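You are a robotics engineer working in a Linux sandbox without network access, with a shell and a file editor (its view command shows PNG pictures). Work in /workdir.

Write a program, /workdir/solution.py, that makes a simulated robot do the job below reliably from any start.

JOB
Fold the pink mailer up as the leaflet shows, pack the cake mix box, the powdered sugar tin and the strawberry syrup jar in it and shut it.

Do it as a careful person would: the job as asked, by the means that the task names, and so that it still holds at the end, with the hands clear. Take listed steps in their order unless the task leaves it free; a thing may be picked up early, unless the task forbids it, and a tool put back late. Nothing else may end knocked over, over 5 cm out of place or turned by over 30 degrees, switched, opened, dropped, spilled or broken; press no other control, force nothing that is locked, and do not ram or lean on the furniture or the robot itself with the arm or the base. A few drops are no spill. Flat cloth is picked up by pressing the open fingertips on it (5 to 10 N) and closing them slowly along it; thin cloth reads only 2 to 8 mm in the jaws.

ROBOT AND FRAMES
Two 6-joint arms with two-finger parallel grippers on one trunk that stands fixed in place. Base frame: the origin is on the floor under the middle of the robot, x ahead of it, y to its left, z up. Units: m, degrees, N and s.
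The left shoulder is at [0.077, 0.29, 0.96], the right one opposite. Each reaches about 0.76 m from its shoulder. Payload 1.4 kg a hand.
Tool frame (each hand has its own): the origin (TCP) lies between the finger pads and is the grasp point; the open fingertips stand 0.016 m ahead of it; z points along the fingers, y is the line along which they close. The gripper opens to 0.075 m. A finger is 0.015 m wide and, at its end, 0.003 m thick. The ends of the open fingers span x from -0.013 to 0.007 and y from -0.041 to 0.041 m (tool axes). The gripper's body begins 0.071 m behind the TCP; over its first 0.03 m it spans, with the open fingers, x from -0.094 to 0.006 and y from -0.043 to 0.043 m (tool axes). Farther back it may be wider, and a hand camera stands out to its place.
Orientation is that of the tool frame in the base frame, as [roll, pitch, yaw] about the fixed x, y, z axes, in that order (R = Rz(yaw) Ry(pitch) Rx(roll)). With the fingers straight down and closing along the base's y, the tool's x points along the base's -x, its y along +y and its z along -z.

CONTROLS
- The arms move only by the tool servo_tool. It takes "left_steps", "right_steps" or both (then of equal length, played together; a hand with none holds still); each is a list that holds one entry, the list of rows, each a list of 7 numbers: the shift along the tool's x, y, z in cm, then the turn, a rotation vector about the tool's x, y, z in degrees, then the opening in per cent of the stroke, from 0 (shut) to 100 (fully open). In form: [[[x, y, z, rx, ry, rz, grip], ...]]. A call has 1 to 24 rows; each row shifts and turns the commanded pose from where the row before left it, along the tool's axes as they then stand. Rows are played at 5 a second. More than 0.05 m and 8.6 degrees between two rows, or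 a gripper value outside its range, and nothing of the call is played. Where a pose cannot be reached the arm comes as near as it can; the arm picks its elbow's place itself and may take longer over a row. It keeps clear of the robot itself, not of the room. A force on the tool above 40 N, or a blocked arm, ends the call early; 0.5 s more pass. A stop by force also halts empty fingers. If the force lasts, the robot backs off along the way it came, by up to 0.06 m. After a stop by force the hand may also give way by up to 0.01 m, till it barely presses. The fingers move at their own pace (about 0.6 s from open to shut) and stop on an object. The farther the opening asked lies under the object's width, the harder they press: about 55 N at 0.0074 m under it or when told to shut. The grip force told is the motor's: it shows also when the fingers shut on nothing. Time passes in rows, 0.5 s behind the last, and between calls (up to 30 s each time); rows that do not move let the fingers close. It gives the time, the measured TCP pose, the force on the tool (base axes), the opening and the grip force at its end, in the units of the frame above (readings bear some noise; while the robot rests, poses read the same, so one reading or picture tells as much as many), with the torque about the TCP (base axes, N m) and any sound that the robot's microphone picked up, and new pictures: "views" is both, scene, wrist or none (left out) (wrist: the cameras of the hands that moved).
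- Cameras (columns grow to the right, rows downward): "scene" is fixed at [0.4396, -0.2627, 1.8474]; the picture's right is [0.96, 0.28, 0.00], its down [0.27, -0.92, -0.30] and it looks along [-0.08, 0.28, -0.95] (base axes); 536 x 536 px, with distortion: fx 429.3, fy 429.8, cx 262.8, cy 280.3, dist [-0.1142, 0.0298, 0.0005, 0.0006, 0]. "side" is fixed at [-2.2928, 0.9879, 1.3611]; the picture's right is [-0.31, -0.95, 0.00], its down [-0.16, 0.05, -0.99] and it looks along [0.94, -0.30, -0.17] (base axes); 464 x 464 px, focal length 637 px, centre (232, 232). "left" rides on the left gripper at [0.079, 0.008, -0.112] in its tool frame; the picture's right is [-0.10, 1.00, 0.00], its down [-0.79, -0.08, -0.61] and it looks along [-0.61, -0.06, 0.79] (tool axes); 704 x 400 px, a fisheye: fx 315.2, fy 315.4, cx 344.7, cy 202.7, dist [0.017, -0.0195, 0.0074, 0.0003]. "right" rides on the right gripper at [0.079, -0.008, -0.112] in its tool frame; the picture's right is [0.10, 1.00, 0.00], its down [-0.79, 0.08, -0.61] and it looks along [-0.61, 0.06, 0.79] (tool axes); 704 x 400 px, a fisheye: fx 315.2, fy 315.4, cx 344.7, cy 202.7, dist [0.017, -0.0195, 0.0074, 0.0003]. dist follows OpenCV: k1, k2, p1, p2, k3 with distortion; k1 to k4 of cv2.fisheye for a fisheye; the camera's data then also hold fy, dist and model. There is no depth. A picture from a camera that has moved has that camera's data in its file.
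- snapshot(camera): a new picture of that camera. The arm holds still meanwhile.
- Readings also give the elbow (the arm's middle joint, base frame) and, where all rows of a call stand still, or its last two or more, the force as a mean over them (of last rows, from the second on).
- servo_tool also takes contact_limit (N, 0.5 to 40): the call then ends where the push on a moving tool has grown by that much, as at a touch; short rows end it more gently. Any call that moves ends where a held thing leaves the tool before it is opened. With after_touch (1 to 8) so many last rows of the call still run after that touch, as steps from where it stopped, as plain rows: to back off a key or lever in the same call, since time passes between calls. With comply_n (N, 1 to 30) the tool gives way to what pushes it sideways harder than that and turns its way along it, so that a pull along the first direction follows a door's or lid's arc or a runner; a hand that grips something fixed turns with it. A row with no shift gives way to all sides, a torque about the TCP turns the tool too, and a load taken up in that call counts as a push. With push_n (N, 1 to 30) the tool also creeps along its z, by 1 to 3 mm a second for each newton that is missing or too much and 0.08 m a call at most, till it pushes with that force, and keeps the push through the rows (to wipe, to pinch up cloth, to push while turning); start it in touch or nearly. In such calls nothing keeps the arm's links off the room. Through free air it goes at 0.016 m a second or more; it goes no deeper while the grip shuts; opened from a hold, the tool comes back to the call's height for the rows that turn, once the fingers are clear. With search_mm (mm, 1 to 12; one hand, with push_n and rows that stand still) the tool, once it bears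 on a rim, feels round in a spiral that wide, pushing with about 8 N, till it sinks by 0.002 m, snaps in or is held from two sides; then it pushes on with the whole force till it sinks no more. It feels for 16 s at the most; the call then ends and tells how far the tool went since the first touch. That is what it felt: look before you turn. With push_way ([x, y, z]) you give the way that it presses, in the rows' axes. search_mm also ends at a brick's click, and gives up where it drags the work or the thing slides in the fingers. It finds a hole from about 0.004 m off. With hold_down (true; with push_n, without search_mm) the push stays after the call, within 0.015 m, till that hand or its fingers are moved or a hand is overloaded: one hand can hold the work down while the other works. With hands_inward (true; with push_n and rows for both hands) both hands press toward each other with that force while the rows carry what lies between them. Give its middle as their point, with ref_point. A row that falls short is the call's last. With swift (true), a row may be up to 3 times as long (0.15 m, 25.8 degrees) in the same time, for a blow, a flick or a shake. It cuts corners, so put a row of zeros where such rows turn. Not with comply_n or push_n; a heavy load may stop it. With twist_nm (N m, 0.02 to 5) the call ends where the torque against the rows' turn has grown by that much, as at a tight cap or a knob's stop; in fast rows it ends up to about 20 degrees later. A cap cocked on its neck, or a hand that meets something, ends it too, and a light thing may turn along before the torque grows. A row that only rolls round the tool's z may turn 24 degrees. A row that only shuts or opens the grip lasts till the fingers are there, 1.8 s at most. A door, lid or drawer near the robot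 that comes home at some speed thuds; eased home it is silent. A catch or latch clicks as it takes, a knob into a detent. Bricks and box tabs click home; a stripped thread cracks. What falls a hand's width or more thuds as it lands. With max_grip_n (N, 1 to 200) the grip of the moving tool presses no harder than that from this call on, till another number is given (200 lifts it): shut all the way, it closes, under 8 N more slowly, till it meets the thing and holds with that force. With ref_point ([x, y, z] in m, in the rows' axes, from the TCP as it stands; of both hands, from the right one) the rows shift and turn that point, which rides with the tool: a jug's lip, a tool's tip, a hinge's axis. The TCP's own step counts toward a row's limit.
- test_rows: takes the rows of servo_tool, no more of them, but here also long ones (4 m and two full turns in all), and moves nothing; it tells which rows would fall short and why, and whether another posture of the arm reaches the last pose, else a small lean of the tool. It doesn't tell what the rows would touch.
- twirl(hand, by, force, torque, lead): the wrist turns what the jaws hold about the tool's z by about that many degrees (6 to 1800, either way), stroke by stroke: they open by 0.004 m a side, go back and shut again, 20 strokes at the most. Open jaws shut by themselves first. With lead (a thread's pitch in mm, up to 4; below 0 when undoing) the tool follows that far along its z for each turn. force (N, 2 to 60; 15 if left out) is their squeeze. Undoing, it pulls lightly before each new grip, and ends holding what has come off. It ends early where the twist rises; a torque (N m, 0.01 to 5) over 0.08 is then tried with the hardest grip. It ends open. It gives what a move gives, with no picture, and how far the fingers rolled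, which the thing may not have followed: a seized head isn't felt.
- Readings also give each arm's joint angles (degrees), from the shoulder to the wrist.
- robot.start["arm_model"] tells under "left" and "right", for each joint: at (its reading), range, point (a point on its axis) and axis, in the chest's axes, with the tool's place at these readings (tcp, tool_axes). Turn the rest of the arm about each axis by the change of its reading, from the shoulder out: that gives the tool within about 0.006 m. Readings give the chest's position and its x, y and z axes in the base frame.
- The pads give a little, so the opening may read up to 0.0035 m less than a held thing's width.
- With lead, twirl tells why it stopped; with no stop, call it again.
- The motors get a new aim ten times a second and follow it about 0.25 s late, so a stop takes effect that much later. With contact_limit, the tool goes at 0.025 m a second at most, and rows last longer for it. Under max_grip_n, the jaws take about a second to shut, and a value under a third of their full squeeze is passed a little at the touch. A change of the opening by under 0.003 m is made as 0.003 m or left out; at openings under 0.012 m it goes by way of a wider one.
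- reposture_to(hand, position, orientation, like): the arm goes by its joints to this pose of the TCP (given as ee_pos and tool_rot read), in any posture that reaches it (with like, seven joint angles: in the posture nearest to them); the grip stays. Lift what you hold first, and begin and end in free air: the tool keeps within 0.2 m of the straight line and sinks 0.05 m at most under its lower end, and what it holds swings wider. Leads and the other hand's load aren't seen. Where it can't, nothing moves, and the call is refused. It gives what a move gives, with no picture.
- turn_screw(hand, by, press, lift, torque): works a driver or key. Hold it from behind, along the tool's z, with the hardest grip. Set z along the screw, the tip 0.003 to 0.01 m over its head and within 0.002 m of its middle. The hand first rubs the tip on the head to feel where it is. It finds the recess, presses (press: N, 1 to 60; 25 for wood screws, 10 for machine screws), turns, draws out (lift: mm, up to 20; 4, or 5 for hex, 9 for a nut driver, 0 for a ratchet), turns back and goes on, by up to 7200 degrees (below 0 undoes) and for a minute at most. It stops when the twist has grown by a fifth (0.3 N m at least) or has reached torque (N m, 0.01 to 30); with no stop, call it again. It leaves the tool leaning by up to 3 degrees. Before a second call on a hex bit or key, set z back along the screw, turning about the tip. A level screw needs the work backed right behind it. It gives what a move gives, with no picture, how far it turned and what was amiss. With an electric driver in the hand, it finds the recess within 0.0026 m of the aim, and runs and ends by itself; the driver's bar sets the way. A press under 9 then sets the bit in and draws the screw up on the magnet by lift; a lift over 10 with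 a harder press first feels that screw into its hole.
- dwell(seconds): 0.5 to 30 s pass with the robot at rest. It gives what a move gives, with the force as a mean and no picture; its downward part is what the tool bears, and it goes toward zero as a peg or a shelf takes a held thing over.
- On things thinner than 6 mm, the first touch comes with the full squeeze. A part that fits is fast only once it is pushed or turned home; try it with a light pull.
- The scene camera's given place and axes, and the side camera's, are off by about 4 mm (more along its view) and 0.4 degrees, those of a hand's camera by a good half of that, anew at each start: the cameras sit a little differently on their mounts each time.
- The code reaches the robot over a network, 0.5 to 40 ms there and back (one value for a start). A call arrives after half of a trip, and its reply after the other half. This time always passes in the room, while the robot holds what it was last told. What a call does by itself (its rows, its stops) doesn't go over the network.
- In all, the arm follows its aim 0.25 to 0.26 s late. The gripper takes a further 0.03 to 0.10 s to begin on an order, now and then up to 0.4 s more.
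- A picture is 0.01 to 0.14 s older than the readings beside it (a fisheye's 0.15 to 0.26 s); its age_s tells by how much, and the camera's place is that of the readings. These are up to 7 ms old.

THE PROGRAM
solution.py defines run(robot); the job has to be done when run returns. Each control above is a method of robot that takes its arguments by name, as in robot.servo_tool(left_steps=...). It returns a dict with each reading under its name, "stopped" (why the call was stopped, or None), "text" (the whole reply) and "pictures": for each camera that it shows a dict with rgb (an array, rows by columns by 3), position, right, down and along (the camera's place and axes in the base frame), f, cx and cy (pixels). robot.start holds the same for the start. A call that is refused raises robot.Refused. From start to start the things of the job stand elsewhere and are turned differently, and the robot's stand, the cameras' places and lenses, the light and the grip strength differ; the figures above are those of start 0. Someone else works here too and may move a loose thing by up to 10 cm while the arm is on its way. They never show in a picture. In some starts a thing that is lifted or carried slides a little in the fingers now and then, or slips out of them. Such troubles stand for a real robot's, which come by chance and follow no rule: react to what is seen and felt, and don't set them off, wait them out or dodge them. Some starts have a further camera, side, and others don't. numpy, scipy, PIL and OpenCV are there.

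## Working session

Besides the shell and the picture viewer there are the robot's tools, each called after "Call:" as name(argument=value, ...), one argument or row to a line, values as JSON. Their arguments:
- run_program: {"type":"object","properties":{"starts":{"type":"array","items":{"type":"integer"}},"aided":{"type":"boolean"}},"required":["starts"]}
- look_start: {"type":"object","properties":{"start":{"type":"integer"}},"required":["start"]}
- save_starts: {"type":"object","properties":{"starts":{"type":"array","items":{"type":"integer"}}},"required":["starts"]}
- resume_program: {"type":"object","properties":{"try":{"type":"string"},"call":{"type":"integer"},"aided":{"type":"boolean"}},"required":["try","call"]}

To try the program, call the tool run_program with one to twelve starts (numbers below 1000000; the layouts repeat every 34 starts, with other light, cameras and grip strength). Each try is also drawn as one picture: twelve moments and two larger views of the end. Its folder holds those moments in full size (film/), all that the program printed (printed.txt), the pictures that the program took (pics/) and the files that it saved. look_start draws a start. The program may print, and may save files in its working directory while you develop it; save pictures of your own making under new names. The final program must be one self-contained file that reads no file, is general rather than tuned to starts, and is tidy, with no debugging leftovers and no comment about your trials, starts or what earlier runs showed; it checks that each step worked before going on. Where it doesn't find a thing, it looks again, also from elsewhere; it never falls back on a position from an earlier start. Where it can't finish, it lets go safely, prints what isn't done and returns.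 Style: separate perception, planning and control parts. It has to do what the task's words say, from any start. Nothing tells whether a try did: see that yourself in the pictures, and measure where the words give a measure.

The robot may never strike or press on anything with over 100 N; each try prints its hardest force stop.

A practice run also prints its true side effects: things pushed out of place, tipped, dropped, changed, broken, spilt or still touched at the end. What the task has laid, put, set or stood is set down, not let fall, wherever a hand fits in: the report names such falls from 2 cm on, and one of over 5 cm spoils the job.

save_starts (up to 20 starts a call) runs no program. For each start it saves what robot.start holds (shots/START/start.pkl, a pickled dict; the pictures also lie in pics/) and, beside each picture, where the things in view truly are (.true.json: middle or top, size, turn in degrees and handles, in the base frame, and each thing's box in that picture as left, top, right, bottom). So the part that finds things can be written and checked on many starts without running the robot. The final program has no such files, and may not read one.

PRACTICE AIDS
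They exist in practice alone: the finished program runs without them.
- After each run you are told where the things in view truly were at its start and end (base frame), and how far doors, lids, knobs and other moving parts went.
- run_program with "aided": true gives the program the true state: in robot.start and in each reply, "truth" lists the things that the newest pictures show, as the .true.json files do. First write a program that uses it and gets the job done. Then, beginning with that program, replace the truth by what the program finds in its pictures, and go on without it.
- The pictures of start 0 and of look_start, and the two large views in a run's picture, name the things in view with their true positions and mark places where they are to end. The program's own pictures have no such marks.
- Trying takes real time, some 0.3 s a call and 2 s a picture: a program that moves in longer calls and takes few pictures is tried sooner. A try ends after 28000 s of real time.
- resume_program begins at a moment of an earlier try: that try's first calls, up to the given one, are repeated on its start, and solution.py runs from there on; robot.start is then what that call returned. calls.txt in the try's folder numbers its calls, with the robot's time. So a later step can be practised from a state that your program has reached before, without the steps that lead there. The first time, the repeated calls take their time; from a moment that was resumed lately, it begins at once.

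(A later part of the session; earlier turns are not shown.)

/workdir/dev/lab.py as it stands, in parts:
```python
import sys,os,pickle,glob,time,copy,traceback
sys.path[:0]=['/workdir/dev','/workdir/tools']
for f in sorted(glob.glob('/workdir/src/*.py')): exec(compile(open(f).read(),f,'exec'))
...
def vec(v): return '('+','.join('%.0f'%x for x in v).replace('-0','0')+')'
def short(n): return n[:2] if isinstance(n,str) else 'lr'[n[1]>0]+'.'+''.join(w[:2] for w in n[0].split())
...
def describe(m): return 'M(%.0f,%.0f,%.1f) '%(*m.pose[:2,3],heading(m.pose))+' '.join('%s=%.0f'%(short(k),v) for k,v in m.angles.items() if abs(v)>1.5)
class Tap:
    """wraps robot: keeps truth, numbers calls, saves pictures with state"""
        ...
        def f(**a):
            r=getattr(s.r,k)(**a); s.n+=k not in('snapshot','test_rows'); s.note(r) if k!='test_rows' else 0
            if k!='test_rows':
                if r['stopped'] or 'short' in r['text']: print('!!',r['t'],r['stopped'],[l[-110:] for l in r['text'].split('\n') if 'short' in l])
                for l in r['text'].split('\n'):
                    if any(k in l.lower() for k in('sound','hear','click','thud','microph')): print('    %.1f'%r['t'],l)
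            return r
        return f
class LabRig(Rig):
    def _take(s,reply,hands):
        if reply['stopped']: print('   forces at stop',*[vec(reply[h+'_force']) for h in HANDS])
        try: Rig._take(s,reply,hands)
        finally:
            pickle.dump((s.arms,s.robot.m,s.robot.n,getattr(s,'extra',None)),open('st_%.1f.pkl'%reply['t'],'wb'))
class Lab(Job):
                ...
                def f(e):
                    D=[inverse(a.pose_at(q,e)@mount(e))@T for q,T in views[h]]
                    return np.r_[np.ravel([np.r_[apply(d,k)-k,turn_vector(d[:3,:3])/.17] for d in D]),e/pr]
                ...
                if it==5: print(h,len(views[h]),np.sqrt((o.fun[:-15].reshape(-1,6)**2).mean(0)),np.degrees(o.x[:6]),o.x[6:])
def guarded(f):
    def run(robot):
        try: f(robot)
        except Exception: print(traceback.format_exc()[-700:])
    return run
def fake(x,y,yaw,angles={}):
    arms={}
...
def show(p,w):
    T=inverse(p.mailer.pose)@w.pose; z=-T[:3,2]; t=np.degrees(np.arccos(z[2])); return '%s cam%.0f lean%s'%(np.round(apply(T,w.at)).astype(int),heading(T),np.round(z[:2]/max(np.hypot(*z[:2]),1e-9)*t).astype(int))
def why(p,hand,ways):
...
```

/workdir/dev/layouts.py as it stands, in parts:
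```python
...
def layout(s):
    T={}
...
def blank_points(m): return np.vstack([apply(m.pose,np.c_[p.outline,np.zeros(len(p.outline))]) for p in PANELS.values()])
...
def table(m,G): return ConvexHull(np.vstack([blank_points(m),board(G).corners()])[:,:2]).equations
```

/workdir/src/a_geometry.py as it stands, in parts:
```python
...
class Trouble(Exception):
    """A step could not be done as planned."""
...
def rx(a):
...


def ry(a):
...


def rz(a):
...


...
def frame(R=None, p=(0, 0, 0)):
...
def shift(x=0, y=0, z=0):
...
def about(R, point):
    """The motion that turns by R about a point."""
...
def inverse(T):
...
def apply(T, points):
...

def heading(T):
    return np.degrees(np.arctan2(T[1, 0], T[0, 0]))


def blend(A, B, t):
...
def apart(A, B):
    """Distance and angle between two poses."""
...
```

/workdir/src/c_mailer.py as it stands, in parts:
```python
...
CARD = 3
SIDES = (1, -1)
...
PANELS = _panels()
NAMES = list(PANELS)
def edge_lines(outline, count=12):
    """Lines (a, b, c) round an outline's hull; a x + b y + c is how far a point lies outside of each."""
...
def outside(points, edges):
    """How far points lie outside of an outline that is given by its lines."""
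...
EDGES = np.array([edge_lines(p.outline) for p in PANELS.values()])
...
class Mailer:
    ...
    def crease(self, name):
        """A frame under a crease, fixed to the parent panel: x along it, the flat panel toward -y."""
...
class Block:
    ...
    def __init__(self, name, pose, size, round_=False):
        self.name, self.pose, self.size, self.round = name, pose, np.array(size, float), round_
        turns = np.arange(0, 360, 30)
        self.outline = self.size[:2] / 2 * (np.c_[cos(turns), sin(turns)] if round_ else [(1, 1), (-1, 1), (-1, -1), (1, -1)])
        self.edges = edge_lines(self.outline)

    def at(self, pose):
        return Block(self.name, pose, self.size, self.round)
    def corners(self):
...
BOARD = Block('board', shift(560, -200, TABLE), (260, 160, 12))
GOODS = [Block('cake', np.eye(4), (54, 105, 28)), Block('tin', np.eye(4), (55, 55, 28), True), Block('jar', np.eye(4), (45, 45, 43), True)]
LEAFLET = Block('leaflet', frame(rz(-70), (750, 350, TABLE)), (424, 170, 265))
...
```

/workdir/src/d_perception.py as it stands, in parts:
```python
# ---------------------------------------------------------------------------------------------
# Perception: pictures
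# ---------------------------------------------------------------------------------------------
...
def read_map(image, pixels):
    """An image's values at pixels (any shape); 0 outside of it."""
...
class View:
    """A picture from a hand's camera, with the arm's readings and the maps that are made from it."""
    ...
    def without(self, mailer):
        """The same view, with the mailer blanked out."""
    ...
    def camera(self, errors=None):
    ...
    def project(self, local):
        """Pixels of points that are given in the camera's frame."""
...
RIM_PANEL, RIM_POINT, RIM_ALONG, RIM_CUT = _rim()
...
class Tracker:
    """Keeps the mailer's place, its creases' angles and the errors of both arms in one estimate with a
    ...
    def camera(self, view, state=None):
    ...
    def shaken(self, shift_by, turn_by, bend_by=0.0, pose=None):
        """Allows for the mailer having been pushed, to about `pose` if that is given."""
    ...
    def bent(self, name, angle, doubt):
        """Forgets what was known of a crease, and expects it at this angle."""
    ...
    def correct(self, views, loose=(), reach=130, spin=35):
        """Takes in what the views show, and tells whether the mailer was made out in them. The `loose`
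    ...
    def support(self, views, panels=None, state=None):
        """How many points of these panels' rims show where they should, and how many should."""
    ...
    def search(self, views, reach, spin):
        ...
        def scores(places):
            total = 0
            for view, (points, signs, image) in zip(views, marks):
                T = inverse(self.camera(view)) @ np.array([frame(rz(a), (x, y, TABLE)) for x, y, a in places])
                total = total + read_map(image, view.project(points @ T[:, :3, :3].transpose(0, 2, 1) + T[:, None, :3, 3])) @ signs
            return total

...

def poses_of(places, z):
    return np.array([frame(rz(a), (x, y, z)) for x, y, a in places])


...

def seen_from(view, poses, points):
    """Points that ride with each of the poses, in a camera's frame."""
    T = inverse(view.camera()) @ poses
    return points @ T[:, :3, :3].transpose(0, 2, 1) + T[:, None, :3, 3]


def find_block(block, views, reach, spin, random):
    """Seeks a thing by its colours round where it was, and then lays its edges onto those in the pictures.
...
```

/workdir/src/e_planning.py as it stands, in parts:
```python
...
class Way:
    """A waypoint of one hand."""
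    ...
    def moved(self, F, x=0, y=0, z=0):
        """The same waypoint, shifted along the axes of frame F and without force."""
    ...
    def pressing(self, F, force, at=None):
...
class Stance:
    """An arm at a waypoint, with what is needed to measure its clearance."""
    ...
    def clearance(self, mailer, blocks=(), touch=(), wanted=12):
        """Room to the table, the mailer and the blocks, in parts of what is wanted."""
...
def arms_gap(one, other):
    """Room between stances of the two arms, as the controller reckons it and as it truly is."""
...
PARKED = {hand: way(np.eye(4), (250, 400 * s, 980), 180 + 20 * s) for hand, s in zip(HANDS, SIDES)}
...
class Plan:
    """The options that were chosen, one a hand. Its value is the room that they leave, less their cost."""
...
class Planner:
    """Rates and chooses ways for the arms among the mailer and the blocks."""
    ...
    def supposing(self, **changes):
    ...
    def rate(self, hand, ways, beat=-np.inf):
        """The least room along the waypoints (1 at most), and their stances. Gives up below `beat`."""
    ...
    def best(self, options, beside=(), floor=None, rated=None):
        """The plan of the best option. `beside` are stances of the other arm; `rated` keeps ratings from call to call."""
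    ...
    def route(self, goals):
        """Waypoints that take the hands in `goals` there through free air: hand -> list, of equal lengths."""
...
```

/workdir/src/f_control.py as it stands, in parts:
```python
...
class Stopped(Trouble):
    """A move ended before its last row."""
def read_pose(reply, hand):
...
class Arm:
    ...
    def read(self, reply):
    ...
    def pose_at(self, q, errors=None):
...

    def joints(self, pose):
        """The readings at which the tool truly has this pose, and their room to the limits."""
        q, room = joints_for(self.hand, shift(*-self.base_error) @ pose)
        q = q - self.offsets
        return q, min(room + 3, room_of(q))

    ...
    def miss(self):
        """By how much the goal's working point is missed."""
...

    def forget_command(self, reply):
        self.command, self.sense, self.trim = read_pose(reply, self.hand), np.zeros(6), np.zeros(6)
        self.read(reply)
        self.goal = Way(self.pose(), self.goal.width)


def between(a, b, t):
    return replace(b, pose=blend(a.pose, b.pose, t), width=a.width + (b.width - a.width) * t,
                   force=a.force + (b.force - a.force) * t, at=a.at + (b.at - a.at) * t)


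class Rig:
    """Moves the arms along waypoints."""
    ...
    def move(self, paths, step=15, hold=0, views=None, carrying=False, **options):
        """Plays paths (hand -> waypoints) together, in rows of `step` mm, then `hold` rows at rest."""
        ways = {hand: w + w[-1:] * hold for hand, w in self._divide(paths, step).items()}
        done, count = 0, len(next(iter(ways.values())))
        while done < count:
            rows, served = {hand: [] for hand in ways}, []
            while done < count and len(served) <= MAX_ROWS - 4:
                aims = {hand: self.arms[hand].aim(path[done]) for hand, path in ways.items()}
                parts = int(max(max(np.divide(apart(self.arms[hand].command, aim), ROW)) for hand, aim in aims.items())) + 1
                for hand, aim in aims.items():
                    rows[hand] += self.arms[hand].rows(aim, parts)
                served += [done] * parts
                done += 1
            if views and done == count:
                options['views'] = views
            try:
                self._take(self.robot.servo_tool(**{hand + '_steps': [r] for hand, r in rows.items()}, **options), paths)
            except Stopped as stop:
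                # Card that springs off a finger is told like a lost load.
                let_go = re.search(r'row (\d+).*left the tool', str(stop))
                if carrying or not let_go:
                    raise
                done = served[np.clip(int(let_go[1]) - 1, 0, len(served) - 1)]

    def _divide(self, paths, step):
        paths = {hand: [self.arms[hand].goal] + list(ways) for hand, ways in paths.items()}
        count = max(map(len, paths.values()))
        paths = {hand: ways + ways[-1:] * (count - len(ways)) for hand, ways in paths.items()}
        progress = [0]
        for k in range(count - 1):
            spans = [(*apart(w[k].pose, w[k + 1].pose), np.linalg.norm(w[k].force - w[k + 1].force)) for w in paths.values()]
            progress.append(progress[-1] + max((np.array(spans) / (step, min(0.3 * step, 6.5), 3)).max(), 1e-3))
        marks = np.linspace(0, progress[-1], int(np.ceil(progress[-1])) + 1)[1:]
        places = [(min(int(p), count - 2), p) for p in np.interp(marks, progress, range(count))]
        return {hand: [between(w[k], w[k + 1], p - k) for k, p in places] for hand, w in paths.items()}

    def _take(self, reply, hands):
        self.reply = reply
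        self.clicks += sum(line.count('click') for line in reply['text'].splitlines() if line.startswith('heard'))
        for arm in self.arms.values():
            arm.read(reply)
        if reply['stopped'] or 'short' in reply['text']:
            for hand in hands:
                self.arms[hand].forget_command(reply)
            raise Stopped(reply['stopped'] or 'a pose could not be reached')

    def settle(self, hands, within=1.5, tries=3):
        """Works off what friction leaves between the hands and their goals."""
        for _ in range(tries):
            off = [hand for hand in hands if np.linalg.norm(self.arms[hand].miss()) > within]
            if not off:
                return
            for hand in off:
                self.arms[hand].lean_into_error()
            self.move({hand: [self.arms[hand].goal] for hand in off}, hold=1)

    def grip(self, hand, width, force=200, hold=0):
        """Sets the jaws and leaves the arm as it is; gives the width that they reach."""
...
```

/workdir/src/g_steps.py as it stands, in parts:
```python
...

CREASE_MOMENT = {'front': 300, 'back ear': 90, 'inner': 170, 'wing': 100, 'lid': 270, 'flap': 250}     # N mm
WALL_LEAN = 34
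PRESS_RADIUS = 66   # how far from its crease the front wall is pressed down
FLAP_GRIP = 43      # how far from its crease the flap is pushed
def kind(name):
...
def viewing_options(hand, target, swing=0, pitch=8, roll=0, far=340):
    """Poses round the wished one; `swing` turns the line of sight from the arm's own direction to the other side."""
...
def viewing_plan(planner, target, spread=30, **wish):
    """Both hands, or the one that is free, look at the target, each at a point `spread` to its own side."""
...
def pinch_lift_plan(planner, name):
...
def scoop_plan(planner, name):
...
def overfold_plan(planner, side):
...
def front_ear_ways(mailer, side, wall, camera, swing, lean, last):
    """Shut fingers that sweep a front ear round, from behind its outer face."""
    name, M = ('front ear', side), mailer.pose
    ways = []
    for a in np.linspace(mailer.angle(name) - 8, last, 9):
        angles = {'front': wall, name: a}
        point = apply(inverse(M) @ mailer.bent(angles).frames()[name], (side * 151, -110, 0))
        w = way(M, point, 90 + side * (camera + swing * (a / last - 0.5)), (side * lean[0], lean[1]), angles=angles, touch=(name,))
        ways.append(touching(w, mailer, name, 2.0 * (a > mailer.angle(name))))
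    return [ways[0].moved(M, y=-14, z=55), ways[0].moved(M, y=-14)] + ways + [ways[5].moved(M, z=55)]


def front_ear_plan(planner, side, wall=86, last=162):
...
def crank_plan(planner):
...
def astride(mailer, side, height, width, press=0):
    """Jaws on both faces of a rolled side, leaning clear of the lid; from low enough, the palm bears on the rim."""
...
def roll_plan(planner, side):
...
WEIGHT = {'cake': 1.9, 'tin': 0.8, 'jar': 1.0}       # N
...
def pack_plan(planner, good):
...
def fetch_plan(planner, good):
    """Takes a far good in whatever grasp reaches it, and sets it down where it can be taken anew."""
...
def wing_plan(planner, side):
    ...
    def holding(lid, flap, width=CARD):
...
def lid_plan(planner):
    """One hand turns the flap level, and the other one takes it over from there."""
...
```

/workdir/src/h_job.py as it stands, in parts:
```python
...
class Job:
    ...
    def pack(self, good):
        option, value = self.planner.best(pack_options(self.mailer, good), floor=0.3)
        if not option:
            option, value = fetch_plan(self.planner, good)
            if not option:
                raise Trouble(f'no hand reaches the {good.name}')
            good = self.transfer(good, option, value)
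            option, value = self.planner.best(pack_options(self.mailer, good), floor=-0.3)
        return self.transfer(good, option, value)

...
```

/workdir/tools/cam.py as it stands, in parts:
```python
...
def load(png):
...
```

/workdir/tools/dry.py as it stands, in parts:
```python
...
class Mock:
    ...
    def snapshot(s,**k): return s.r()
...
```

```bash
cd /workdir; cat > src/h_stands.py <<'E'
# ---------------------------------------------------------------------------------------------
# Planning: where the mailer has to stand
# ---------------------------------------------------------------------------------------------

# For each stage: the value at which its plans have ample room, and the places (x, y, heading) round
# which the arms have the reach for it. Near CENTRE they have it for all stages.
CENTRE = np.array([380, 95, -88])
FLAT = list(product((345, 365, 385, 405, 425), range(0, 211, 30), range(-100, -55, 10)))
STAGES = {
    'inner': (0.5, FLAT),
    'front': (0.4, [(x, y, a) for x, y, a in FLAT if x >= 380 - 1.3 * (a + 90)]),
    'back ear': (0.4, list(product((325, 345, 365, 380), range(0, 181, 30), range(-100, -55, 10)))),
    'front ear': (0.4, FLAT),
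    'crank': (0.2, [(x + 3 * (a + 90), y, a) for x, y, a in product((370, 382), range(60, 251, 30), range(-95, -55, 5))]),
    'box': (0.4, list(product((380, 400, 420), range(-40, 141, 30), (-90,))))}


def stage_plans(planner, stage):
    """The plans for what is left to do of a stage."""
    mailer = planner.mailer

    def given(angles):
        return planner.supposing(mailer=mailer.bent(angles))

    if stage == 'crank':
        yield crank_plan(planner)
        yield roll_plan(given({'back': 86}), 1)
    elif stage == 'box':
        angles = {(name, -1): 90 for name in ('outer', 'rim', 'inner')}
        if mailer.angle(('outer', -1)) < 70:
            yield roll_plan(planner.supposing(keeper=None), -1)
        for name in [('wing', side) for side in SIDES if mailer.angle(('wing', side)) < 80]:
            yield wing_plan(given(angles).supposing(keeper=None), name[1])
            angles[name] = 90
        yield lid_plan(given({**angles, 'lid': 0, 'flap': 0}).supposing(keeper=None))
    else:
        for name in [n for n in NAMES if kind(n) == stage and mailer.angle(n) < LEAST[stage]]:
            if stage == 'front ear':
                yield front_ear_plan(planner, name[1])
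                continue
            if mailer.angle(name) < LIFTED:
                yield pinch_lift_plan(planner, name)
            if stage != 'inner':
                yield scoop_plan(given({name: max(mailer.angle(name), 15)}), name)


def stage_value(planner, stage, beat):
    """How well a stage can be done where the mailer stands; `beat` if no better than that."""
    value = STAGES[stage][0]
    for plan in stage_plans(planner.supposing(floor=beat), stage):
        value = min(value, plan.value)
        if value <= beat:
            break
    return value


def margins(planner, places):
    """How far the mailer would keep off the other things at each of the places."""
    frames = np.array(list(Mailer(np.eye(4), planner.mailer.angles).frames().values()))
    rim = (np.einsum('kij,kj->ki', frames[RIM_PANEL, :3, :3], RIM_POINT) + frames[RIM_PANEL, :3, 3])[::2]
    poses = poses_of(places, TABLE)
    return np.min([outside(carried(inverse(b.pose) @ poses, rim), b.edges).min(1) for b in planner.blocks if not b.packed], axis=0)


def choose_stand(planner, stage):
    """The pose for a stage, or None if the mailer may stay where it is."""
    here, (ample, places) = place_of(planner.mailer.pose), STAGES[stage]
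    places = np.vstack([CENTRE, places])
    pressed = np.array(list(product((-1, 1), (-1, 1), [0]))) * ((200, 30, 0) if stage == 'inner' else (110, 70, 0))
    overhang = np.maximum(outside(carried(poses_of(np.vstack([places, here]), TABLE), pressed), planner.table).max(1), 0) / 100
    margin, weights = margins(planner, places), np.array([1, 1, 3])
    costs = (np.interp(margin, [-100, 5, 30], [3, 0.15, 0]) + overhang[:-1] + 0.1 +
             np.linalg.norm((places - CENTRE) * weights, axis=1) / 1200 + np.linalg.norm((places - here) * weights, axis=1) / 2000)
    chosen, value = None, stage_value(planner, stage, planner.floor) - overhang[-1]
    for k in np.argsort(costs)[:25]:
        if ample - costs[k] > value:
            pose = poses_of([places[k]], TABLE)[0]
            found = stage_value(planner.supposing(mailer=replace(planner.mailer, pose=pose)), stage, max(value + costs[k], planner.floor))
            if found > max(value + costs[k], planner.floor):
                chosen, value = pose, found - costs[k]
    return chosen


def next_stop(planner, target):
    """Where to slide the mailer next on its way to the target pose, keeping off the other things."""
    start, end = place_of(planner.mailer.pose), place_of(target)
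    detours = np.random.default_rng(0).normal(0, 1, (120, 3)) * np.outer(np.linspace(0, 1, 120), (70, 70, 18))
    wanted = min(*margins(planner, [start, end]), 12)

    def cost(detour):
        via = (start + end) / 2 + detour
        tight = wanted - margins(planner, np.vstack([np.linspace(start, via, 6), np.linspace(via, end, 6)])).min()
        return max(tight - 2, 0) + 0.05 * np.linalg.norm(detour * (1, 1, 3))

    detour = min(detours, key=cost)
    leg = (start + end) / 2 + detour - start if detour.any() else end - start
    return poses_of([start + leg / np.ceil(max(np.linalg.norm(leg[:2]) / 170, abs(leg[2]) / 36, 1e-3))], TABLE)[0]
E
git mv 2>/dev/null; mv src/f_control.py src/i_control.py; mv src/g_steps.py src/f_steps.py; mv src/h_stands.py src/g_stands.py; rm src/h_job.py
python3 - <<'E'
def edit(p,*pairs):
    s=open(p).read()
    for a,b in pairs:
        assert a in s,(p,a); s=s.replace(a,b)
    open(p,'w').write(s)
edit('src/a_geometry.py',("def heading(T):",'''def carried(poses, points):
    """The points as they ride with each of the poses."""
    return points @ poses[:, :3, :3].transpose(0, 2, 1) + poses[:, None, :3, 3]


def poses_of(places, z):
    """Upright poses at a height, for places that are given as (x, y, heading)."""
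    return np.array([frame(rz(a), (x, y, z)) for x, y, a in places])


def place_of(pose):
    return np.r_[pose[:2, 3], heading(pose)]


def heading(T):'''))
s=open('src/d_perception.py').read()
i=s.index("def poses_of"); j=s.index("def seen_from"); s=s[:i]+s[j:]
s=s.replace("""    T = inverse(view.camera()) @ poses
    return points @ T[:, :3, :3].transpose(0, 2, 1) + T[:, None, :3, 3]
""","""    return carried(inverse(view.camera()) @ poses, points)
""")
s=s.replace("""                T = inverse(self.camera(view)) @ np.array([frame(rz(a), (x, y, TABLE)) for x, y, a in places])
                total = total + read_map(image, view.project(points @ T[:, :3, :3].transpose(0, 2, 1) + T[:, None, :3, 3])) @ signs
""","""                total = total + read_map(image, view.project(carried(inverse(self.camera(view)) @ poses_of(places, TABLE), points))) @ signs
""")
open('src/d_perception.py','w').write(s)
edit('src/c_mailer.py',("        self.edges = edge_lines(self.outline)\n","        self.edges = edge_lines(self.outline)\n        self.packed = None      # its pose in the mailer's frame, once it is in there\n"))
edit('src/f_steps.py',("WALL_LEAN = 34\n","LIFTED = 5          # from this angle on, a finger gets under a panel's edge\nLEAST = {'inner': 9, 'front': 85, 'back ear': 81, 'front ear': 81, 'wing': 86}     # the angles at which panels must come to rest\nWALL_LEAN = 34\n"))
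edit('src/i_control.py',("    def joints(self, pose):",'''    def recalibrate(self, errors):
        """Takes on a new estimate of the errors; the arm's goal stays where it truly is."""
        q = self.joints(self.goal.pose)[0]
        self.errors = errors.copy()
        self.goal = replace(self.goal, pose=self.pose_at(q))

    def joints(self, pose):'''),
("            rows, served = {hand: [] for hand in ways}, []\n","            rows, served = {hand: [] for hand in ways}, []\n            commands = {hand: self.arms[hand].command for hand in ways}\n"),
("            except Stopped as stop:\n","""            except self.robot.Refused as refusal:
                for hand, command in commands.items():
                    self.arms[hand].restart(command)
                raise Stopped(str(refusal)) from refusal
            except Stopped as stop:
"""),
("""    def forget_command(self, reply):
        self.command, self.sense, self.trim = read_pose(reply, self.hand), np.zeros(6), np.zeros(6)
        self.read(reply)
        self.goal""","""    def restart(self, command):
        \"\"\"Goes on from where the arm is, after a move that was not played to its end.\"\"\"
        self.command, self.sense, self.trim = command, np.zeros(6), np.zeros(6)
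        self.goal"""),
("self.arms[hand].forget_command(reply)","self.arms[hand].restart(read_pose(reply, hand))"),
("    def settle(self",'''    def picture(self, hand):
        reply = self.robot.snapshot(camera=hand)
        for arm in self.arms.values():
            arm.read(reply)
        return reply['pictures'][hand]

    def settle(self'''))
E
cat > src/e_eyes.py <<'E'
# ---------------------------------------------------------------------------------------------
# Perception: looking
# ---------------------------------------------------------------------------------------------

SURE = 0.5      # the quality from which a thing counts as found


class Eyes:
    """Takes pictures with the hands' cameras, and keeps what the arms and the planner know up to date."""

    def __init__(self, rig, planner):
        self.rig, self.planner, self.tracker = rig, planner, Tracker()
        self.greys = {hand: [] for hand in HANDS}
        self.publish()

    def view(self, hand, picture=None):
        arms, greys = self.rig.arms, self.greys[hand]
        view = View(picture or self.rig.picture(hand), arms[hand], arms[OTHER[hand]], np.median(greys, axis=0) if len(greys) > 4 else None)
        greys += [view.grey] * (len(greys) <= 4)
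        return view

    def publish(self):
        for hand, arm in self.rig.arms.items():
            arm.recalibrate(self.tracker.state[Tracker.ERRORS[hand]])
        self.planner.mailer = self.tracker.mailer()
        for block in self.planner.blocks:
            if block.packed is not None:
                block.pose = self.planner.mailer.pose @ block.packed

    def expect(self, angles, doubt):
        for name, angle in angles.items():
            self.tracker.bent(name, angle, doubt)
        self.publish()

    def pushed(self, shift_by, turn_by, bend_by=0.0, pose=None):
        self.tracker.shaken(shift_by, turn_by, bend_by, pose)
        self.publish()

    def follow(self, views, loose=()):
        """Corrects what is known of the mailer; tells whether the views show it."""
        self.tracker.shaken(0.3, 0.1, 0.1)
        seen = self.tracker.correct(views, loose)
        self.publish()
        return seen

    def discover(self, views):
        """Seeks the flat blank anywhere in front of the robot."""
        self.tracker = Tracker()
        seen = self.tracker.correct(views, (), 350, 180)
        self.publish()
        return seen

    def find(self, block, views, reach, spin):
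        """Seeks a thing round where it was; if the views show it, it is noted there. Gives the quality."""
        found, quality = find_block(block, views, reach, spin, self.tracker.random)
        if quality > SURE:
            block.pose = found.pose
        return quality

    def take_stock(self, views):
        """Seeks the leaflet, the board and the goods on it; gives the names of those that the views do not show."""
        mailer = self.planner.mailer
        leaflet, board = LEAFLET.at(mailer.pose @ shift(y=450)), BOARD.at(BOARD.pose)
        qualities = {leaflet: self.find(leaflet, [view.without(mailer) for view in views], 320, 55), board: self.find(board, views, 400, 90)}
        for good in GOODS:
            good = good.at(board.pose @ shift(z=board.size[2]))
            qualities[good] = self.find(good, views, 130, 180)
        self.planner.blocks = [block for block, quality in qualities.items() if quality > SURE]
        feet = [apply(mailer.pose, RIM_POINT)] + [block.corners() for block in self.planner.blocks]
        self.planner.table = ConvexHull(np.vstack(feet)[:, :2]).equations
        return [block.name for block, quality in qualities.items() if quality <= SURE]
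E
mv src/e_planning.py src/f0_planning.py; mv src/f_steps.py src/f1_steps.py
cat > src/j_moves.py <<'E'
# ---------------------------------------------------------------------------------------------
# Control: the moves
# ---------------------------------------------------------------------------------------------

class Hands:
    """Makes the planned moves, each after a look from right above its place."""

    def __init__(self, rig):
        self.rig, self.arms, self.move = rig, rig.arms, rig.move
        self.planner = Planner(rig.arms)
        self.eyes = Eyes(rig, self.planner)

    @property
    def mailer(self):
        return self.planner.mailer

    def go(self, goals, **options):
        self.move(self.planner.route(goals), step=40, hold=2, **options)

    def reach(self, paths):
        """Goes to the first waypoints, with an idle hand out of the way of them all."""
        goals = {hand: ways[0] for hand, ways in paths.items()}
        for hand, ways in paths.items():
            other = self.arms[OTHER[hand]]
            if other.hand not in (*paths, self.planner.keeper) and arms_gap(self.planner.rate(hand, ways)[1], [Stance(other, other.goal)]) < 3:
                goals[other.hand] = PARKED[other.hand]
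        self.go(goals)

    def watch(self, target, **wish):
        """Pictures of the place at `target`, taken with the hands that are free."""
        paths = viewing_plan(self.planner, target, **wish).ways(self.mailer)
        if paths:
            self.reach(paths)
        return [self.eyes.view(hand) for hand in paths]

    def survey(self, *loose):
        """Looks at the mailer, from other sides if need be. The `loose` creases may stand at any angle."""
        for swing, pitch, far in ((0, 8, 340), (25, 20, 400), (-25, 0, 400), (0, 15, 470)):
            views = self.watch(apply(self.mailer.pose, (0, 15, 25)), swing=swing, pitch=pitch, far=far)
            if views and self.eyes.follow(views, loose):
                return views
        raise Trouble('the mailer is not to be seen')

    def approach(self, planning, *args):
        """Plans a move, goes to where it begins and looks from there. Gives each hand's waypoints as they then are due."""
        for attempt in range(4):
            plan = planning(self.planner, *args)
            if not plan.options:
                raise Trouble('the hands do not reach there')
            planned = plan.ways(self.mailer)
            self.note('%s%s %.2f' % (planning.__name__[:-5], [a for a in args if not isinstance(a, np.ndarray)], plan.value), *[w[1] for w in planned.values()])  # dev
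            self.reach(planned)
            seen = self.eyes.follow([self.eyes.view(hand) for hand in planned])
            due = plan.ways(self.mailer)
            if not seen and attempt == 0:
                self.survey()
            elif all(max(np.divide(apart(a.pose, b.pose), (15, 8))) < 1 for hand in due for a, b in zip(planned[hand], due[hand])):
                return due
        raise Trouble('the mailer does not stay in its place')

    def let_go(self, hand, width=30, back=60):
        """Takes the force off, opens the jaws and draws them back along the fingers."""
        arm = self.arms[hand]
        self.move({hand: [Way(arm.pose(), arm.goal.width)]})
        self.rig.grip(hand, width)
        self.move({hand: [arm.goal.moved(arm.goal.pose, z=-back)]})
        if self.planner.keeper == hand:
            self.planner.keeper = None

    def withdraw(self):
        """After a move that broke off: frees the hands, but for one that keeps hold of the mailer."""
        for hand, arm in self.arms.items():
            if hand != self.planner.keeper and Stance(arm, Way(arm.pose(), arm.width)).clearance(self.mailer, self.planner.blocks, (), 25) < 1:
                try:
                    self.let_go(hand, min(OPEN, max(arm.width + 14, 20)), 25)
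                    self.move({hand: [arm.goal.moved(np.eye(4), z=45)]})
                except Stopped:
                    pass
        self.eyes.pushed(15, 6, 3)

    def drag(self, target):
        """Slides the mailer with both hands pressed on its base."""
        paths, M = self.approach(drag_plan, target), self.mailer.pose
        self.move({hand: [ways[1].moved(M, z=8), ways[1].moved(M), ways[1]] for hand, ways in paths.items()}, step=10)
        for hand, ways in paths.items():
            along = ways[-2].pose[:3, 3] - ways[1].pose[:3, 3]
            pull = 2.7 * along / max(np.linalg.norm(along), 10)
            paths[hand] = [replace(w, force=w.force + pull) for w in ways[2:-1]] + [ways[-2], ways[-2].moved(M), ways[-1]]
        self.move(paths, step=10)
        self.eyes.pushed(12, 5, 0.5, target)

    def carry(self, target):
        """Slides the mailer by a rolled side."""
        hand = self.planner.keeper
        if not hand:
            (hand, ways), = self.approach(carry_plan, target).items()
            self.move({hand: [ways[1]]}, hold=1)
            self.rig.settle([hand], 2)
            self.rig.grip(hand, 0)
        arm, M = self.arms[hand], self.mailer.pose
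        grasp = inverse(M) @ arm.pose()
        self.move({hand: [Way(blend(M, target, t) @ shift(z=1) @ grasp) for t in np.linspace(0, 1, 5)] + [Way(target @ grasp)]}, step=12, hold=1)
        self.eyes.pushed(5, 3, 0.5, arm.pose() @ inverse(grasp))
        if not self.planner.keeper:
            self.let_go(hand)

    def pinch_lift(self, name):
        """Takes a flat panel from crease to edge and tips it up, so that its edge stays off the table."""
        (hand, ways), = self.approach(pinch_lift_plan, name).items()
        press, squeeze = (15, 10) if kind(name) == 'back ear' else (18, 12)
        arm, down, E, top = self.arms[hand], ways[1], self.mailer.crease(name), ways[-1].angles[name]
        self.move({hand: [down.moved(E, z=9)]})
        self.rig.settle([hand])
        self.note('above', E, hand)  # dev
        inner = np.sign(down.at[1])
        self.move({hand: [down, down.pressing(E, (0, 0, -0.6 * press), tip(8 * inner)),
                          down.pressing(E, (0, 0, -press), tip(inner * down.width / 3))]}, step=6)
        held = self.rig.grip(hand, 0, squeeze)
        self.note('shut', E, hand)  # dev
        pivot = E @ shift(*apply(inverse(E) @ arm.pose(), tip(inner * held / 2))[:2], CARD)

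        def rolled(angle, force):
            pose = pivot @ frame(rx(-angle)) @ inverse(pivot) @ down.pose
            return Way(pose).pressing(E, (0, 0, -force), tip(inner * (held / 2 + 8)))

        reached = 0
        for angles in ((5, 16), np.linspace(25, top, 3)):
            if arm.width > PANELS[name].length - 14:
                self.move({hand: [rolled(a, np.interp(a, [20, 60], [press, 0.6 * press])) for a in angles]}, step=14, hold=2 * (reached > 0))
                reached = angles[-1]
        self.note('top %d' % reached, E, hand)  # dev
        self.move({hand: [rolled(0.45 * reached, 0.5 * press), rolled(0.4 * reached, 0)]}, step=20)
        width = min(OPEN, max(held + 8, 20))
        self.rig.grip(hand, width)
        self.move({hand: [replace(rolled(0.3 * reached, 0), width=width).moved(E, z=60)]}, step=20)
        self.eyes.expect({name: max(0.45 * (reached - 12), 0)}, 8)

    def scoop(self, name, overfold=None):
        """Folds a lifted panel well past upright while the other hand holds the blank down."""
        (hand, ways), (other, holding) = self.approach(scoop_plan, name).items()
        E, hold, press, last = self.mailer.crease(name), holding[2], -holding[1].force[2], ways[-1].angles[name]
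        self.move({hand: [ways[1].moved(E, z=8)], other: [hold.moved(E, z=9)]})
        self.rig.settle([hand], 2)
        self.note('above', E, hand, other)  # dev
        self.move({hand: [ways[1]], other: [hold, holding[1]]}, step=8)
        self.move({hand: [ways[1].moved(E, y=7), ways[2]]}, step=8)
        self.move({hand: ways[3:], other: [replace(hold, force=np.r_[-0.6 * w.force[:2], -press]) for w in ways[3:]]}, step=12, hold=4)
        self.note('fold', E, hand, other, truth=1)  # dev
        if overfold:
            self.move({other: [hold, holding[0]]}, step=20)
            last = self.overfold(hand, overfold)
        back = [w.moved(E) for w in ways[:1:-1] if w.angles[name] > 0.42 * last] or [ways[2].moved(E)]
        back = {hand: back + [back[-1].moved(E, y=-8, z=50)]}
        if overfold:
            self.move({hand: [replace(w, width=45) for w in back[hand]]}, step=20)
        else:
            self.move({**back, other: [hold.pressing(E, (0, 0, -8))]}, step=25)
            self.move({other: [hold, holding[0]]}, step=20)
        self.eyes.expect({name: 0.59 * (last - 12)}, 6)

    def overfold(self, hand, angle):
        """The other hand joins the one that has folded the front wall, and both press it down to this angle."""
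        E, pressed, other = self.mailer.crease('front'), self.arms[hand].goal, OTHER[hand]
        self.eyes.expect({'front': 138}, 6)
        plan = overfold_plan(self.planner.supposing(keeper=hand), -np.sign(apply(inverse(E), pressed.pose[:3, 3])[0]))
        if not plan.options:
            raise Trouble('the second hand does not reach the front wall')
        over, touch, down = plan.ways(self.mailer)[other]
        self.go({other: over})
        self.move({other: [touch.moved(E, z=8)]})
        self.rig.settle([other], 2)
        for force in (12, 18, 22, 24, 26, 28, 30, 32):
            self.move({other: [blend_ways(touch, down, min(force / 28, 1)).pressing(E, (0, 0, -force))],
                       hand: [pressed.moved(E, y=0.2 * force, z=-0.4 * force).pressing(E, (0, 0, -force))]}, step=8, hold=2)
            height = apply(inverse(E) @ self.arms[other].pose(), tip())[2] + force / 11
            reached = 180 - np.degrees(np.arcsin(np.clip((height - CARD) / PRESS_RADIUS, 0, 1)))
            self.note('crush %d %.0f' % (force, reached), E, hand, other, truth=1)  # dev
            if reached >= angle:
                break
        self.move({other: [touch, over.moved(E, y=-6, z=15)], hand: [pressed]}, step=20)
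        self.go({other: PARKED[other]})
        self.eyes.expect({('front ear', side): -20 for side in SIDES}, 10)
        return reached

    def front_ear(self, side):
        """Sweeps a front ear round while the other hand holds the front wall."""
        (hand, ways), (other, holding) = self.approach(front_ear_plan, side).items()
        M, name = self.mailer.pose, ('front ear', side)
        self.move({hand: [ways[1]], other: [holding[1]]})
        self.rig.settle([other], 2)
        if self.rig.grip(other, 0, 30) < 1.2:
            raise Trouble('the jaws missed the front wall')
        self.move({other: [replace(holding[1], width=0).pressing(M, (0, 0, -6))]})
        self.move({hand: ways[2:-1]}, step=15, hold=4)
        self.note('sweep', M, hand, other, truth=1)  # dev
        self.move({hand: [w.moved(M) for w in ways[-3:-7:-1]] + [ways[-6].moved(M, z=55)]}, step=25)
        self.move({other: [replace(holding[1], width=0)]})
        self.rig.grip(other, 50)
        self.move({other: [holding[0]]}, step=20)
        self.eyes.expect({name: 0.59 * (ways[-2].angles[name] - 12)}, 6)

    def crank(self):
        """Raises the back wall by its ear, and keeps hold of it."""
        (hand, ways), = self.approach(crank_plan).items()
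        M, arm = self.mailer.pose, self.arms[hand]
        self.move({hand: [ways[1]]})
        self.rig.settle([hand], 2)
        if self.rig.grip(hand, 0, hold=1) < 1.2:
            raise Trouble('the jaws missed the back ear')
        self.note('gripped', M, hand)  # dev
        rise, press = ([replace(w, width=0) for w in part] for part in (ways[2:-5], ways[-5:]))
        self.move({hand: rise}, step=14)
        self.note('cranked', M, hand, truth=1)  # dev
        drift = shift(*-arm.miss()[:2])
        drift = shift(*(apply(arm.pose(), tip()) - apply(arm.goal.pose, tip()))[:2])
        press = [replace(w, pose=drift @ w.pose) for w in press]
        self.move({hand: [press[0].pressing(M, (0, -1, -6))]})
        self.rig.grip(hand, 0, 9, hold=2)
        for w in press[1:]:
            self.move({hand: [w]}, step=5, hold=2)
        self.move({hand: [press[-1]]}, hold=3)
        self.note('stop', M, hand, truth=1)  # dev
        self.rig.grip(hand, 0, hold=2)
        self.planner.keeper = hand
        self.eyes.pushed(10, 4, 1, drift @ M)
        self.eyes.expect(press[-1].angles, 5)

    def tilt_back(self, angle):
        """Turns the hand that holds a back ear till the back wall stands at this angle."""
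        hand, M = self.planner.keeper, self.mailer.pose
        pose = M @ about(rx(angle - self.mailer.angle('back')), (0, 66.5, CARD / 2)) @ inverse(M) @ self.arms[hand].pose()
        self.move({hand: [Way(pose).pressing(M, (0, 0, -8), apply(inverse(pose) @ M, (apply(inverse(M), pose[:3, 3])[0], 25, 0)))]}, step=6)
        self.eyes.pushed(3, 1)
        self.eyes.expect({'back': angle}, 4)

    def back_ear(self, side, last):
        """Bends a back ear that stands out too far inward again."""
        (hand, ways), = self.approach(back_ear_plan, side, last).items()
        M = self.mailer.pose
        self.move({hand: ways[1:]}, step=12, hold=2)
        self.note('bent', M, hand, truth=1)  # dev
        self.move({hand: [w.moved(M) for w in ways[:2:-1]] + [ways[3].moved(M, y=-30, z=50)]}, step=20)
        self.eyes.expect({('back ear', side): 86}, 6)

    def roll(self, side):
        """Rolls a side over its ears while the other hand holds the mailer down; tells whether its tabs clicked."""
        (hand, ways), = self.approach(roll_plan, side).items()
        M, holder = self.mailer.pose, self.planner.keeper
        self.move({hand: [ways[1]]})
        self.rig.settle([hand], 2)
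        hold = self.arms[holder].goal
        hold = replace(hold, at=apply(inverse(hold.pose) @ M, (-side * 85, 20, 0)))
        for part in (ways[2:7], ways[7:12], ways[12:15], ways[15:-2]):
            self.move({hand: part, holder: [replace(hold, force=np.r_[-0.5 * w.force[:2], -14]) for w in part]}, step=8, max_grip_n=200)
            self.note('roll', M, hand, holder, truth=1)  # dev
        lowered = ways[-3].moved(M, z=ways[-2].pose[2, 3] - ways[-3].pose[2, 3])
        self.move({hand: [lowered, ways[-2]], holder: [hold.pressing(M, (0, 0, -8))]}, step=4, hold=3)
        self.note('closed', M, hand, holder, truth=1)  # dev
        return self.seat(hand, side)

    def seat(self, hand, side):
        """Presses a rolled side down and squeezes it till both of its tabs click into their slots."""
        arm, clicks = self.arms[hand], self.rig.clicks
        off = apply(inverse(self.mailer.pose) @ arm.pose(), tip())[0] - side * 104.5
        self.eyes.pushed(5, 2, 1, self.mailer.pose @ shift(off))
        for press in (19, 22, 25):
            self.move({hand: [astride(self.mailer, side, 15, 14, 3), astride(self.mailer, side, 13, 14, press)]}, step=4, hold=1)
            self.rig.grip(hand, 0, 6, hold=2)
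            self.rig.grip(hand, 14, hold=2)
            self.note('pressed', self.mailer.pose, hand, truth=1)  # dev
            if self.rig.clicks - clicks >= 2:
                break
        self.move({hand: [astride(self.mailer, side, 20, 30), astride(self.mailer, side, 13, 30, 20)]}, step=5, hold=1)
        self.move({hand: [astride(self.mailer, side, 25, 30)]})
        self.eyes.expect(arm.goal.angles, 3)
        return self.rig.clicks - clicks >= 2

    def take_over(self, hand, side):
        """The hand that is astride a rolled side takes hold of it, and the other one lets go."""
        holder = self.planner.keeper
        self.move({hand: [astride(self.mailer, side, 25, 13)]})
        self.rig.grip(hand, 0)
        self.let_go(holder)
        self.planner.keeper = hand
        self.eyes.pushed(4, 2, 2)

    def transfer(self, good, plan):
        """Carries a good as planned. Tells whether it did, which it does not if the good is found elsewhere."""
        (hand, planned), = plan.ways(self.mailer).items()
        arm, level = self.arms[hand], np.eye(4)
        self.note('transfer %s %.2f' % (good.name, plan.value), planned[1], planned[-1])  # dev
        self.reach({hand: planned})
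        if self.eyes.find(good, [self.eyes.view(hand)], 15, 10) <= SURE:
            return False
        over, take = plan.ways(self.mailer)[hand][:2]
        self.move({hand: [blend_ways(over, take, 0.5), take.moved(level, z=12)]}, hold=1)
        self.rig.settle([hand], 3)
        self.move({hand: [take]}, step=6, hold=1)
        self.rig.settle([hand], 2)
        held = self.rig.grip(hand, 0, 14)
        self.note('taken', good.pose, hand)  # dev
        if abs(held - good.size[0]) > 8:
            raise Trouble(f'the jaws missed the {good.name}')
        slip, grasp = inverse(take.pose) @ arm.pose(), inverse(take.pose) @ good.pose

        def due():
            return [replace(w, pose=w.pose @ slip, width=held) for w in plan.ways(self.mailer)[hand][2:]]

        self.planner.blocks.remove(good)
        try:
            arm.weight = WEIGHT[good.name]
            self.move({hand: [replace(take.moved(level, z=45), width=held)]}, carrying=True)
            arm.load = apply(inverse(take.pose), good.corners())
            self.go({hand: due()[0]}, carrying=True)
            self.eyes.follow([self.eyes.view(hand)])
            above, lower, put = due()
            self.move({hand: [lower]}, hold=1, carrying=True)
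            self.rig.settle([hand], 2)
            self.move({hand: [put.moved(level, z=5)]}, step=8, hold=1, carrying=True)
            self.rig.settle([hand], 2)
            self.move({hand: [put.moved(level, z=-1)]}, step=3, hold=1, carrying=True)
            self.note('put', self.mailer.pose, hand)  # dev
        finally:
            good.pose = self.resting(arm.pose() @ inverse(slip) @ grasp)
            self.planner.blocks.append(good)
        self.rig.grip(hand, planned[-1].width)
        self.move({hand: [replace(w, width=arm.goal.width) for w in (lower, above)]})
        return True

    def resting(self, pose):
        """The pose of a good once it stands on what is under it."""
        board, place = self.planner.block('board'), pose[:3, 3]
        height = (board.size[2] if outside(apply(inverse(board.pose), place), board.edges) < 0 else
                  CARD if outside(apply(inverse(self.mailer.pose), place), EDGES[0]) < 0 else 0)
        return poses_of([place_of(pose)], TABLE + height)[0]

    def wing(self, side):
        """Folds a wing flat onto the lid, so that it springs back no farther than upright."""
        (hand, ways), (other, holding) = self.approach(wing_plan, side).items()
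        M = self.mailer.pose
        self.move({hand: [ways[1]], other: [holding[1]]}, hold=1)
        self.rig.settle([other], 2)
        self.rig.grip(other, 0, 30)
        hold = self.arms[other].goal
        self.move({hand: ways[2:-1], other: [replace(hold, force=np.r_[-0.5 * w.force[:2], -10]) for w in ways[2:-1]]}, step=12, hold=3)
        self.note('sweep', M, hand, other, truth=1)  # dev
        self.move({hand: [w.moved(M) for w in ways[-3:-6:-1]] + ways[-1:]}, step=20)
        self.move({other: [hold]})
        self.rig.grip(other, holding[0].width)
        self.move({other: [holding[0]]}, step=20)
        self.eyes.expect({('wing', side): 90}, 6)
        self.eyes.expect({'lid': self.mailer.angle('lid')}, 4)

    def shut(self):
        """Bends the flap, swings the lid down and tucks the flap in behind the front wall."""
        plan = lid_plan(self.planner)
        if not plan.options:
            raise Trouble('the hands do not reach the flap')
        (other, turning), = self.approach(lambda _: Plan(plan.value, plan.options[:1])).items()
        hand, ways, M = OTHER[other], plan.options[1].ways(self.mailer), self.mailer.pose
        self.move({other: [turning[1]]}, hold=1)
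        self.rig.settle([other], 2)
        if self.rig.grip(other, 0) < 1.2:
            raise Trouble('the jaws missed the flap')
        self.move({other: turning[2:-2]}, step=15, hold=2)
        self.note('twist', M, other, truth=1)  # dev
        self.eyes.expect(turning[-3].angles, 5)
        self.go({hand: ways[0]})
        self.move({hand: [ways[1]]}, hold=1, max_grip_n=200)
        self.rig.settle([hand], 2)
        self.move({hand: [ways[2]], other: [turning[-3].moved(M)]}, step=6, hold=1)
        self.rig.grip(other, turning[-2].width)
        self.move({other: turning[-1:]}, step=20)
        self.note('alone', M, hand, other, truth=1)  # dev
        self.go({other: PARKED[other]})
        for part in [ways[3:5], ways[5:7], ways[7:9]] + [[w] for w in ways[9:-1] + [ways[-2].pressing(M, (0, 0, -15))]]:
            self.move({hand: part}, step=8, hold=1)
            self.note('tuck', M, hand, truth=1)  # dev
        self.move({hand: [ways[-2].moved(M), ways[-1]]})
        self.eyes.expect({'lid': 90, 'flap': 90}, 3)
E
sed -i '/drift = shift(\*-arm.miss/d' src/j_moves.py
sed -i 's/^def between(a, b, t):/def blend_ways(a, b, t):/; s/\[between(w\[k\]/[blend_ways(w[k]/' src/i_control.py
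cat > src/k_job.py <<'E'
# ---------------------------------------------------------------------------------------------
# The job
# ---------------------------------------------------------------------------------------------

class Job(Hands):
    """The steps of the job. Each is checked by a look, and tried again if it did not work."""

    def steps(self):
        return ([('finding the things', self.get_bearings)] +
                [('creasing a side', self.fold, ('inner', side)) for side in SIDES] +
                [('raising the front wall', self.fold, 'front')] +
                [(f'folding a {ear} in', self.fold, (ear, side)) for ear in ('back ear', 'front ear') for side in SIDES] +
                [('raising the back wall', self.raise_back)] +
                [('rolling a side in', self.lock_side, side) for side in SIDES] +
                [('packing the goods', self.pack)] * len(GOODS) +
                [('folding a wing', self.fold, ('wing', side)) for side in SIDES] +
                [('shutting the lid', self.close)])

    def work(self, first=0):
        steps = self.steps()
        for k, (_, step, *args) in list(enumerate(steps))[first:]:
            self.begin(k, step, args)  # dev
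            try:
                step(*args)
            except Trouble as trouble:
                print(f'Stopped: {trouble}. Not done:', ', '.join(dict.fromkeys(name for name, *_ in steps[k:])))
                break
        self.clear_away()

    def clear_away(self):
        self.planner.keeper = None
        self.withdraw()
        try:
            self.go({hand: replace(PARKED[hand], width=OPEN) for hand in HANDS})
        except Trouble as trouble:
            print(f'The arms stay where they are: {trouble}')

    def attempt(self, move, *args):
        """Makes a move; if it breaks off, the hands withdraw."""
        try:
            return move(*args)
        except Trouble as trouble:
            print(f'A move broke off: {trouble}')
            self.withdraw()
        finally:
            self.eyes.pushed(6, 2.5, 1)

    def get_bearings(self):
        """Looks round from high up, and then at the blank from many sides, which shows the arms' errors."""
        views = [self.eyes.view(hand, self.rig.robot.start['pictures'][hand]) for hand in HANDS]
        seen = self.eyes.discover(views)
        for toward, pitch in ((0, 15), (45, 20), (-45, 20)):
            R = rz(toward) @ ry(-pitch) @ DOWN
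            self.go({hand: Way(frame(R, (310, 220 * side + toward, 990)), OPEN) for hand, side in zip(HANDS, SIDES)})
            views += [self.eyes.view(hand) for hand in HANDS]
            seen = (seen and self.eyes.follow(views[-2:])) or self.eyes.discover(views[-2:])
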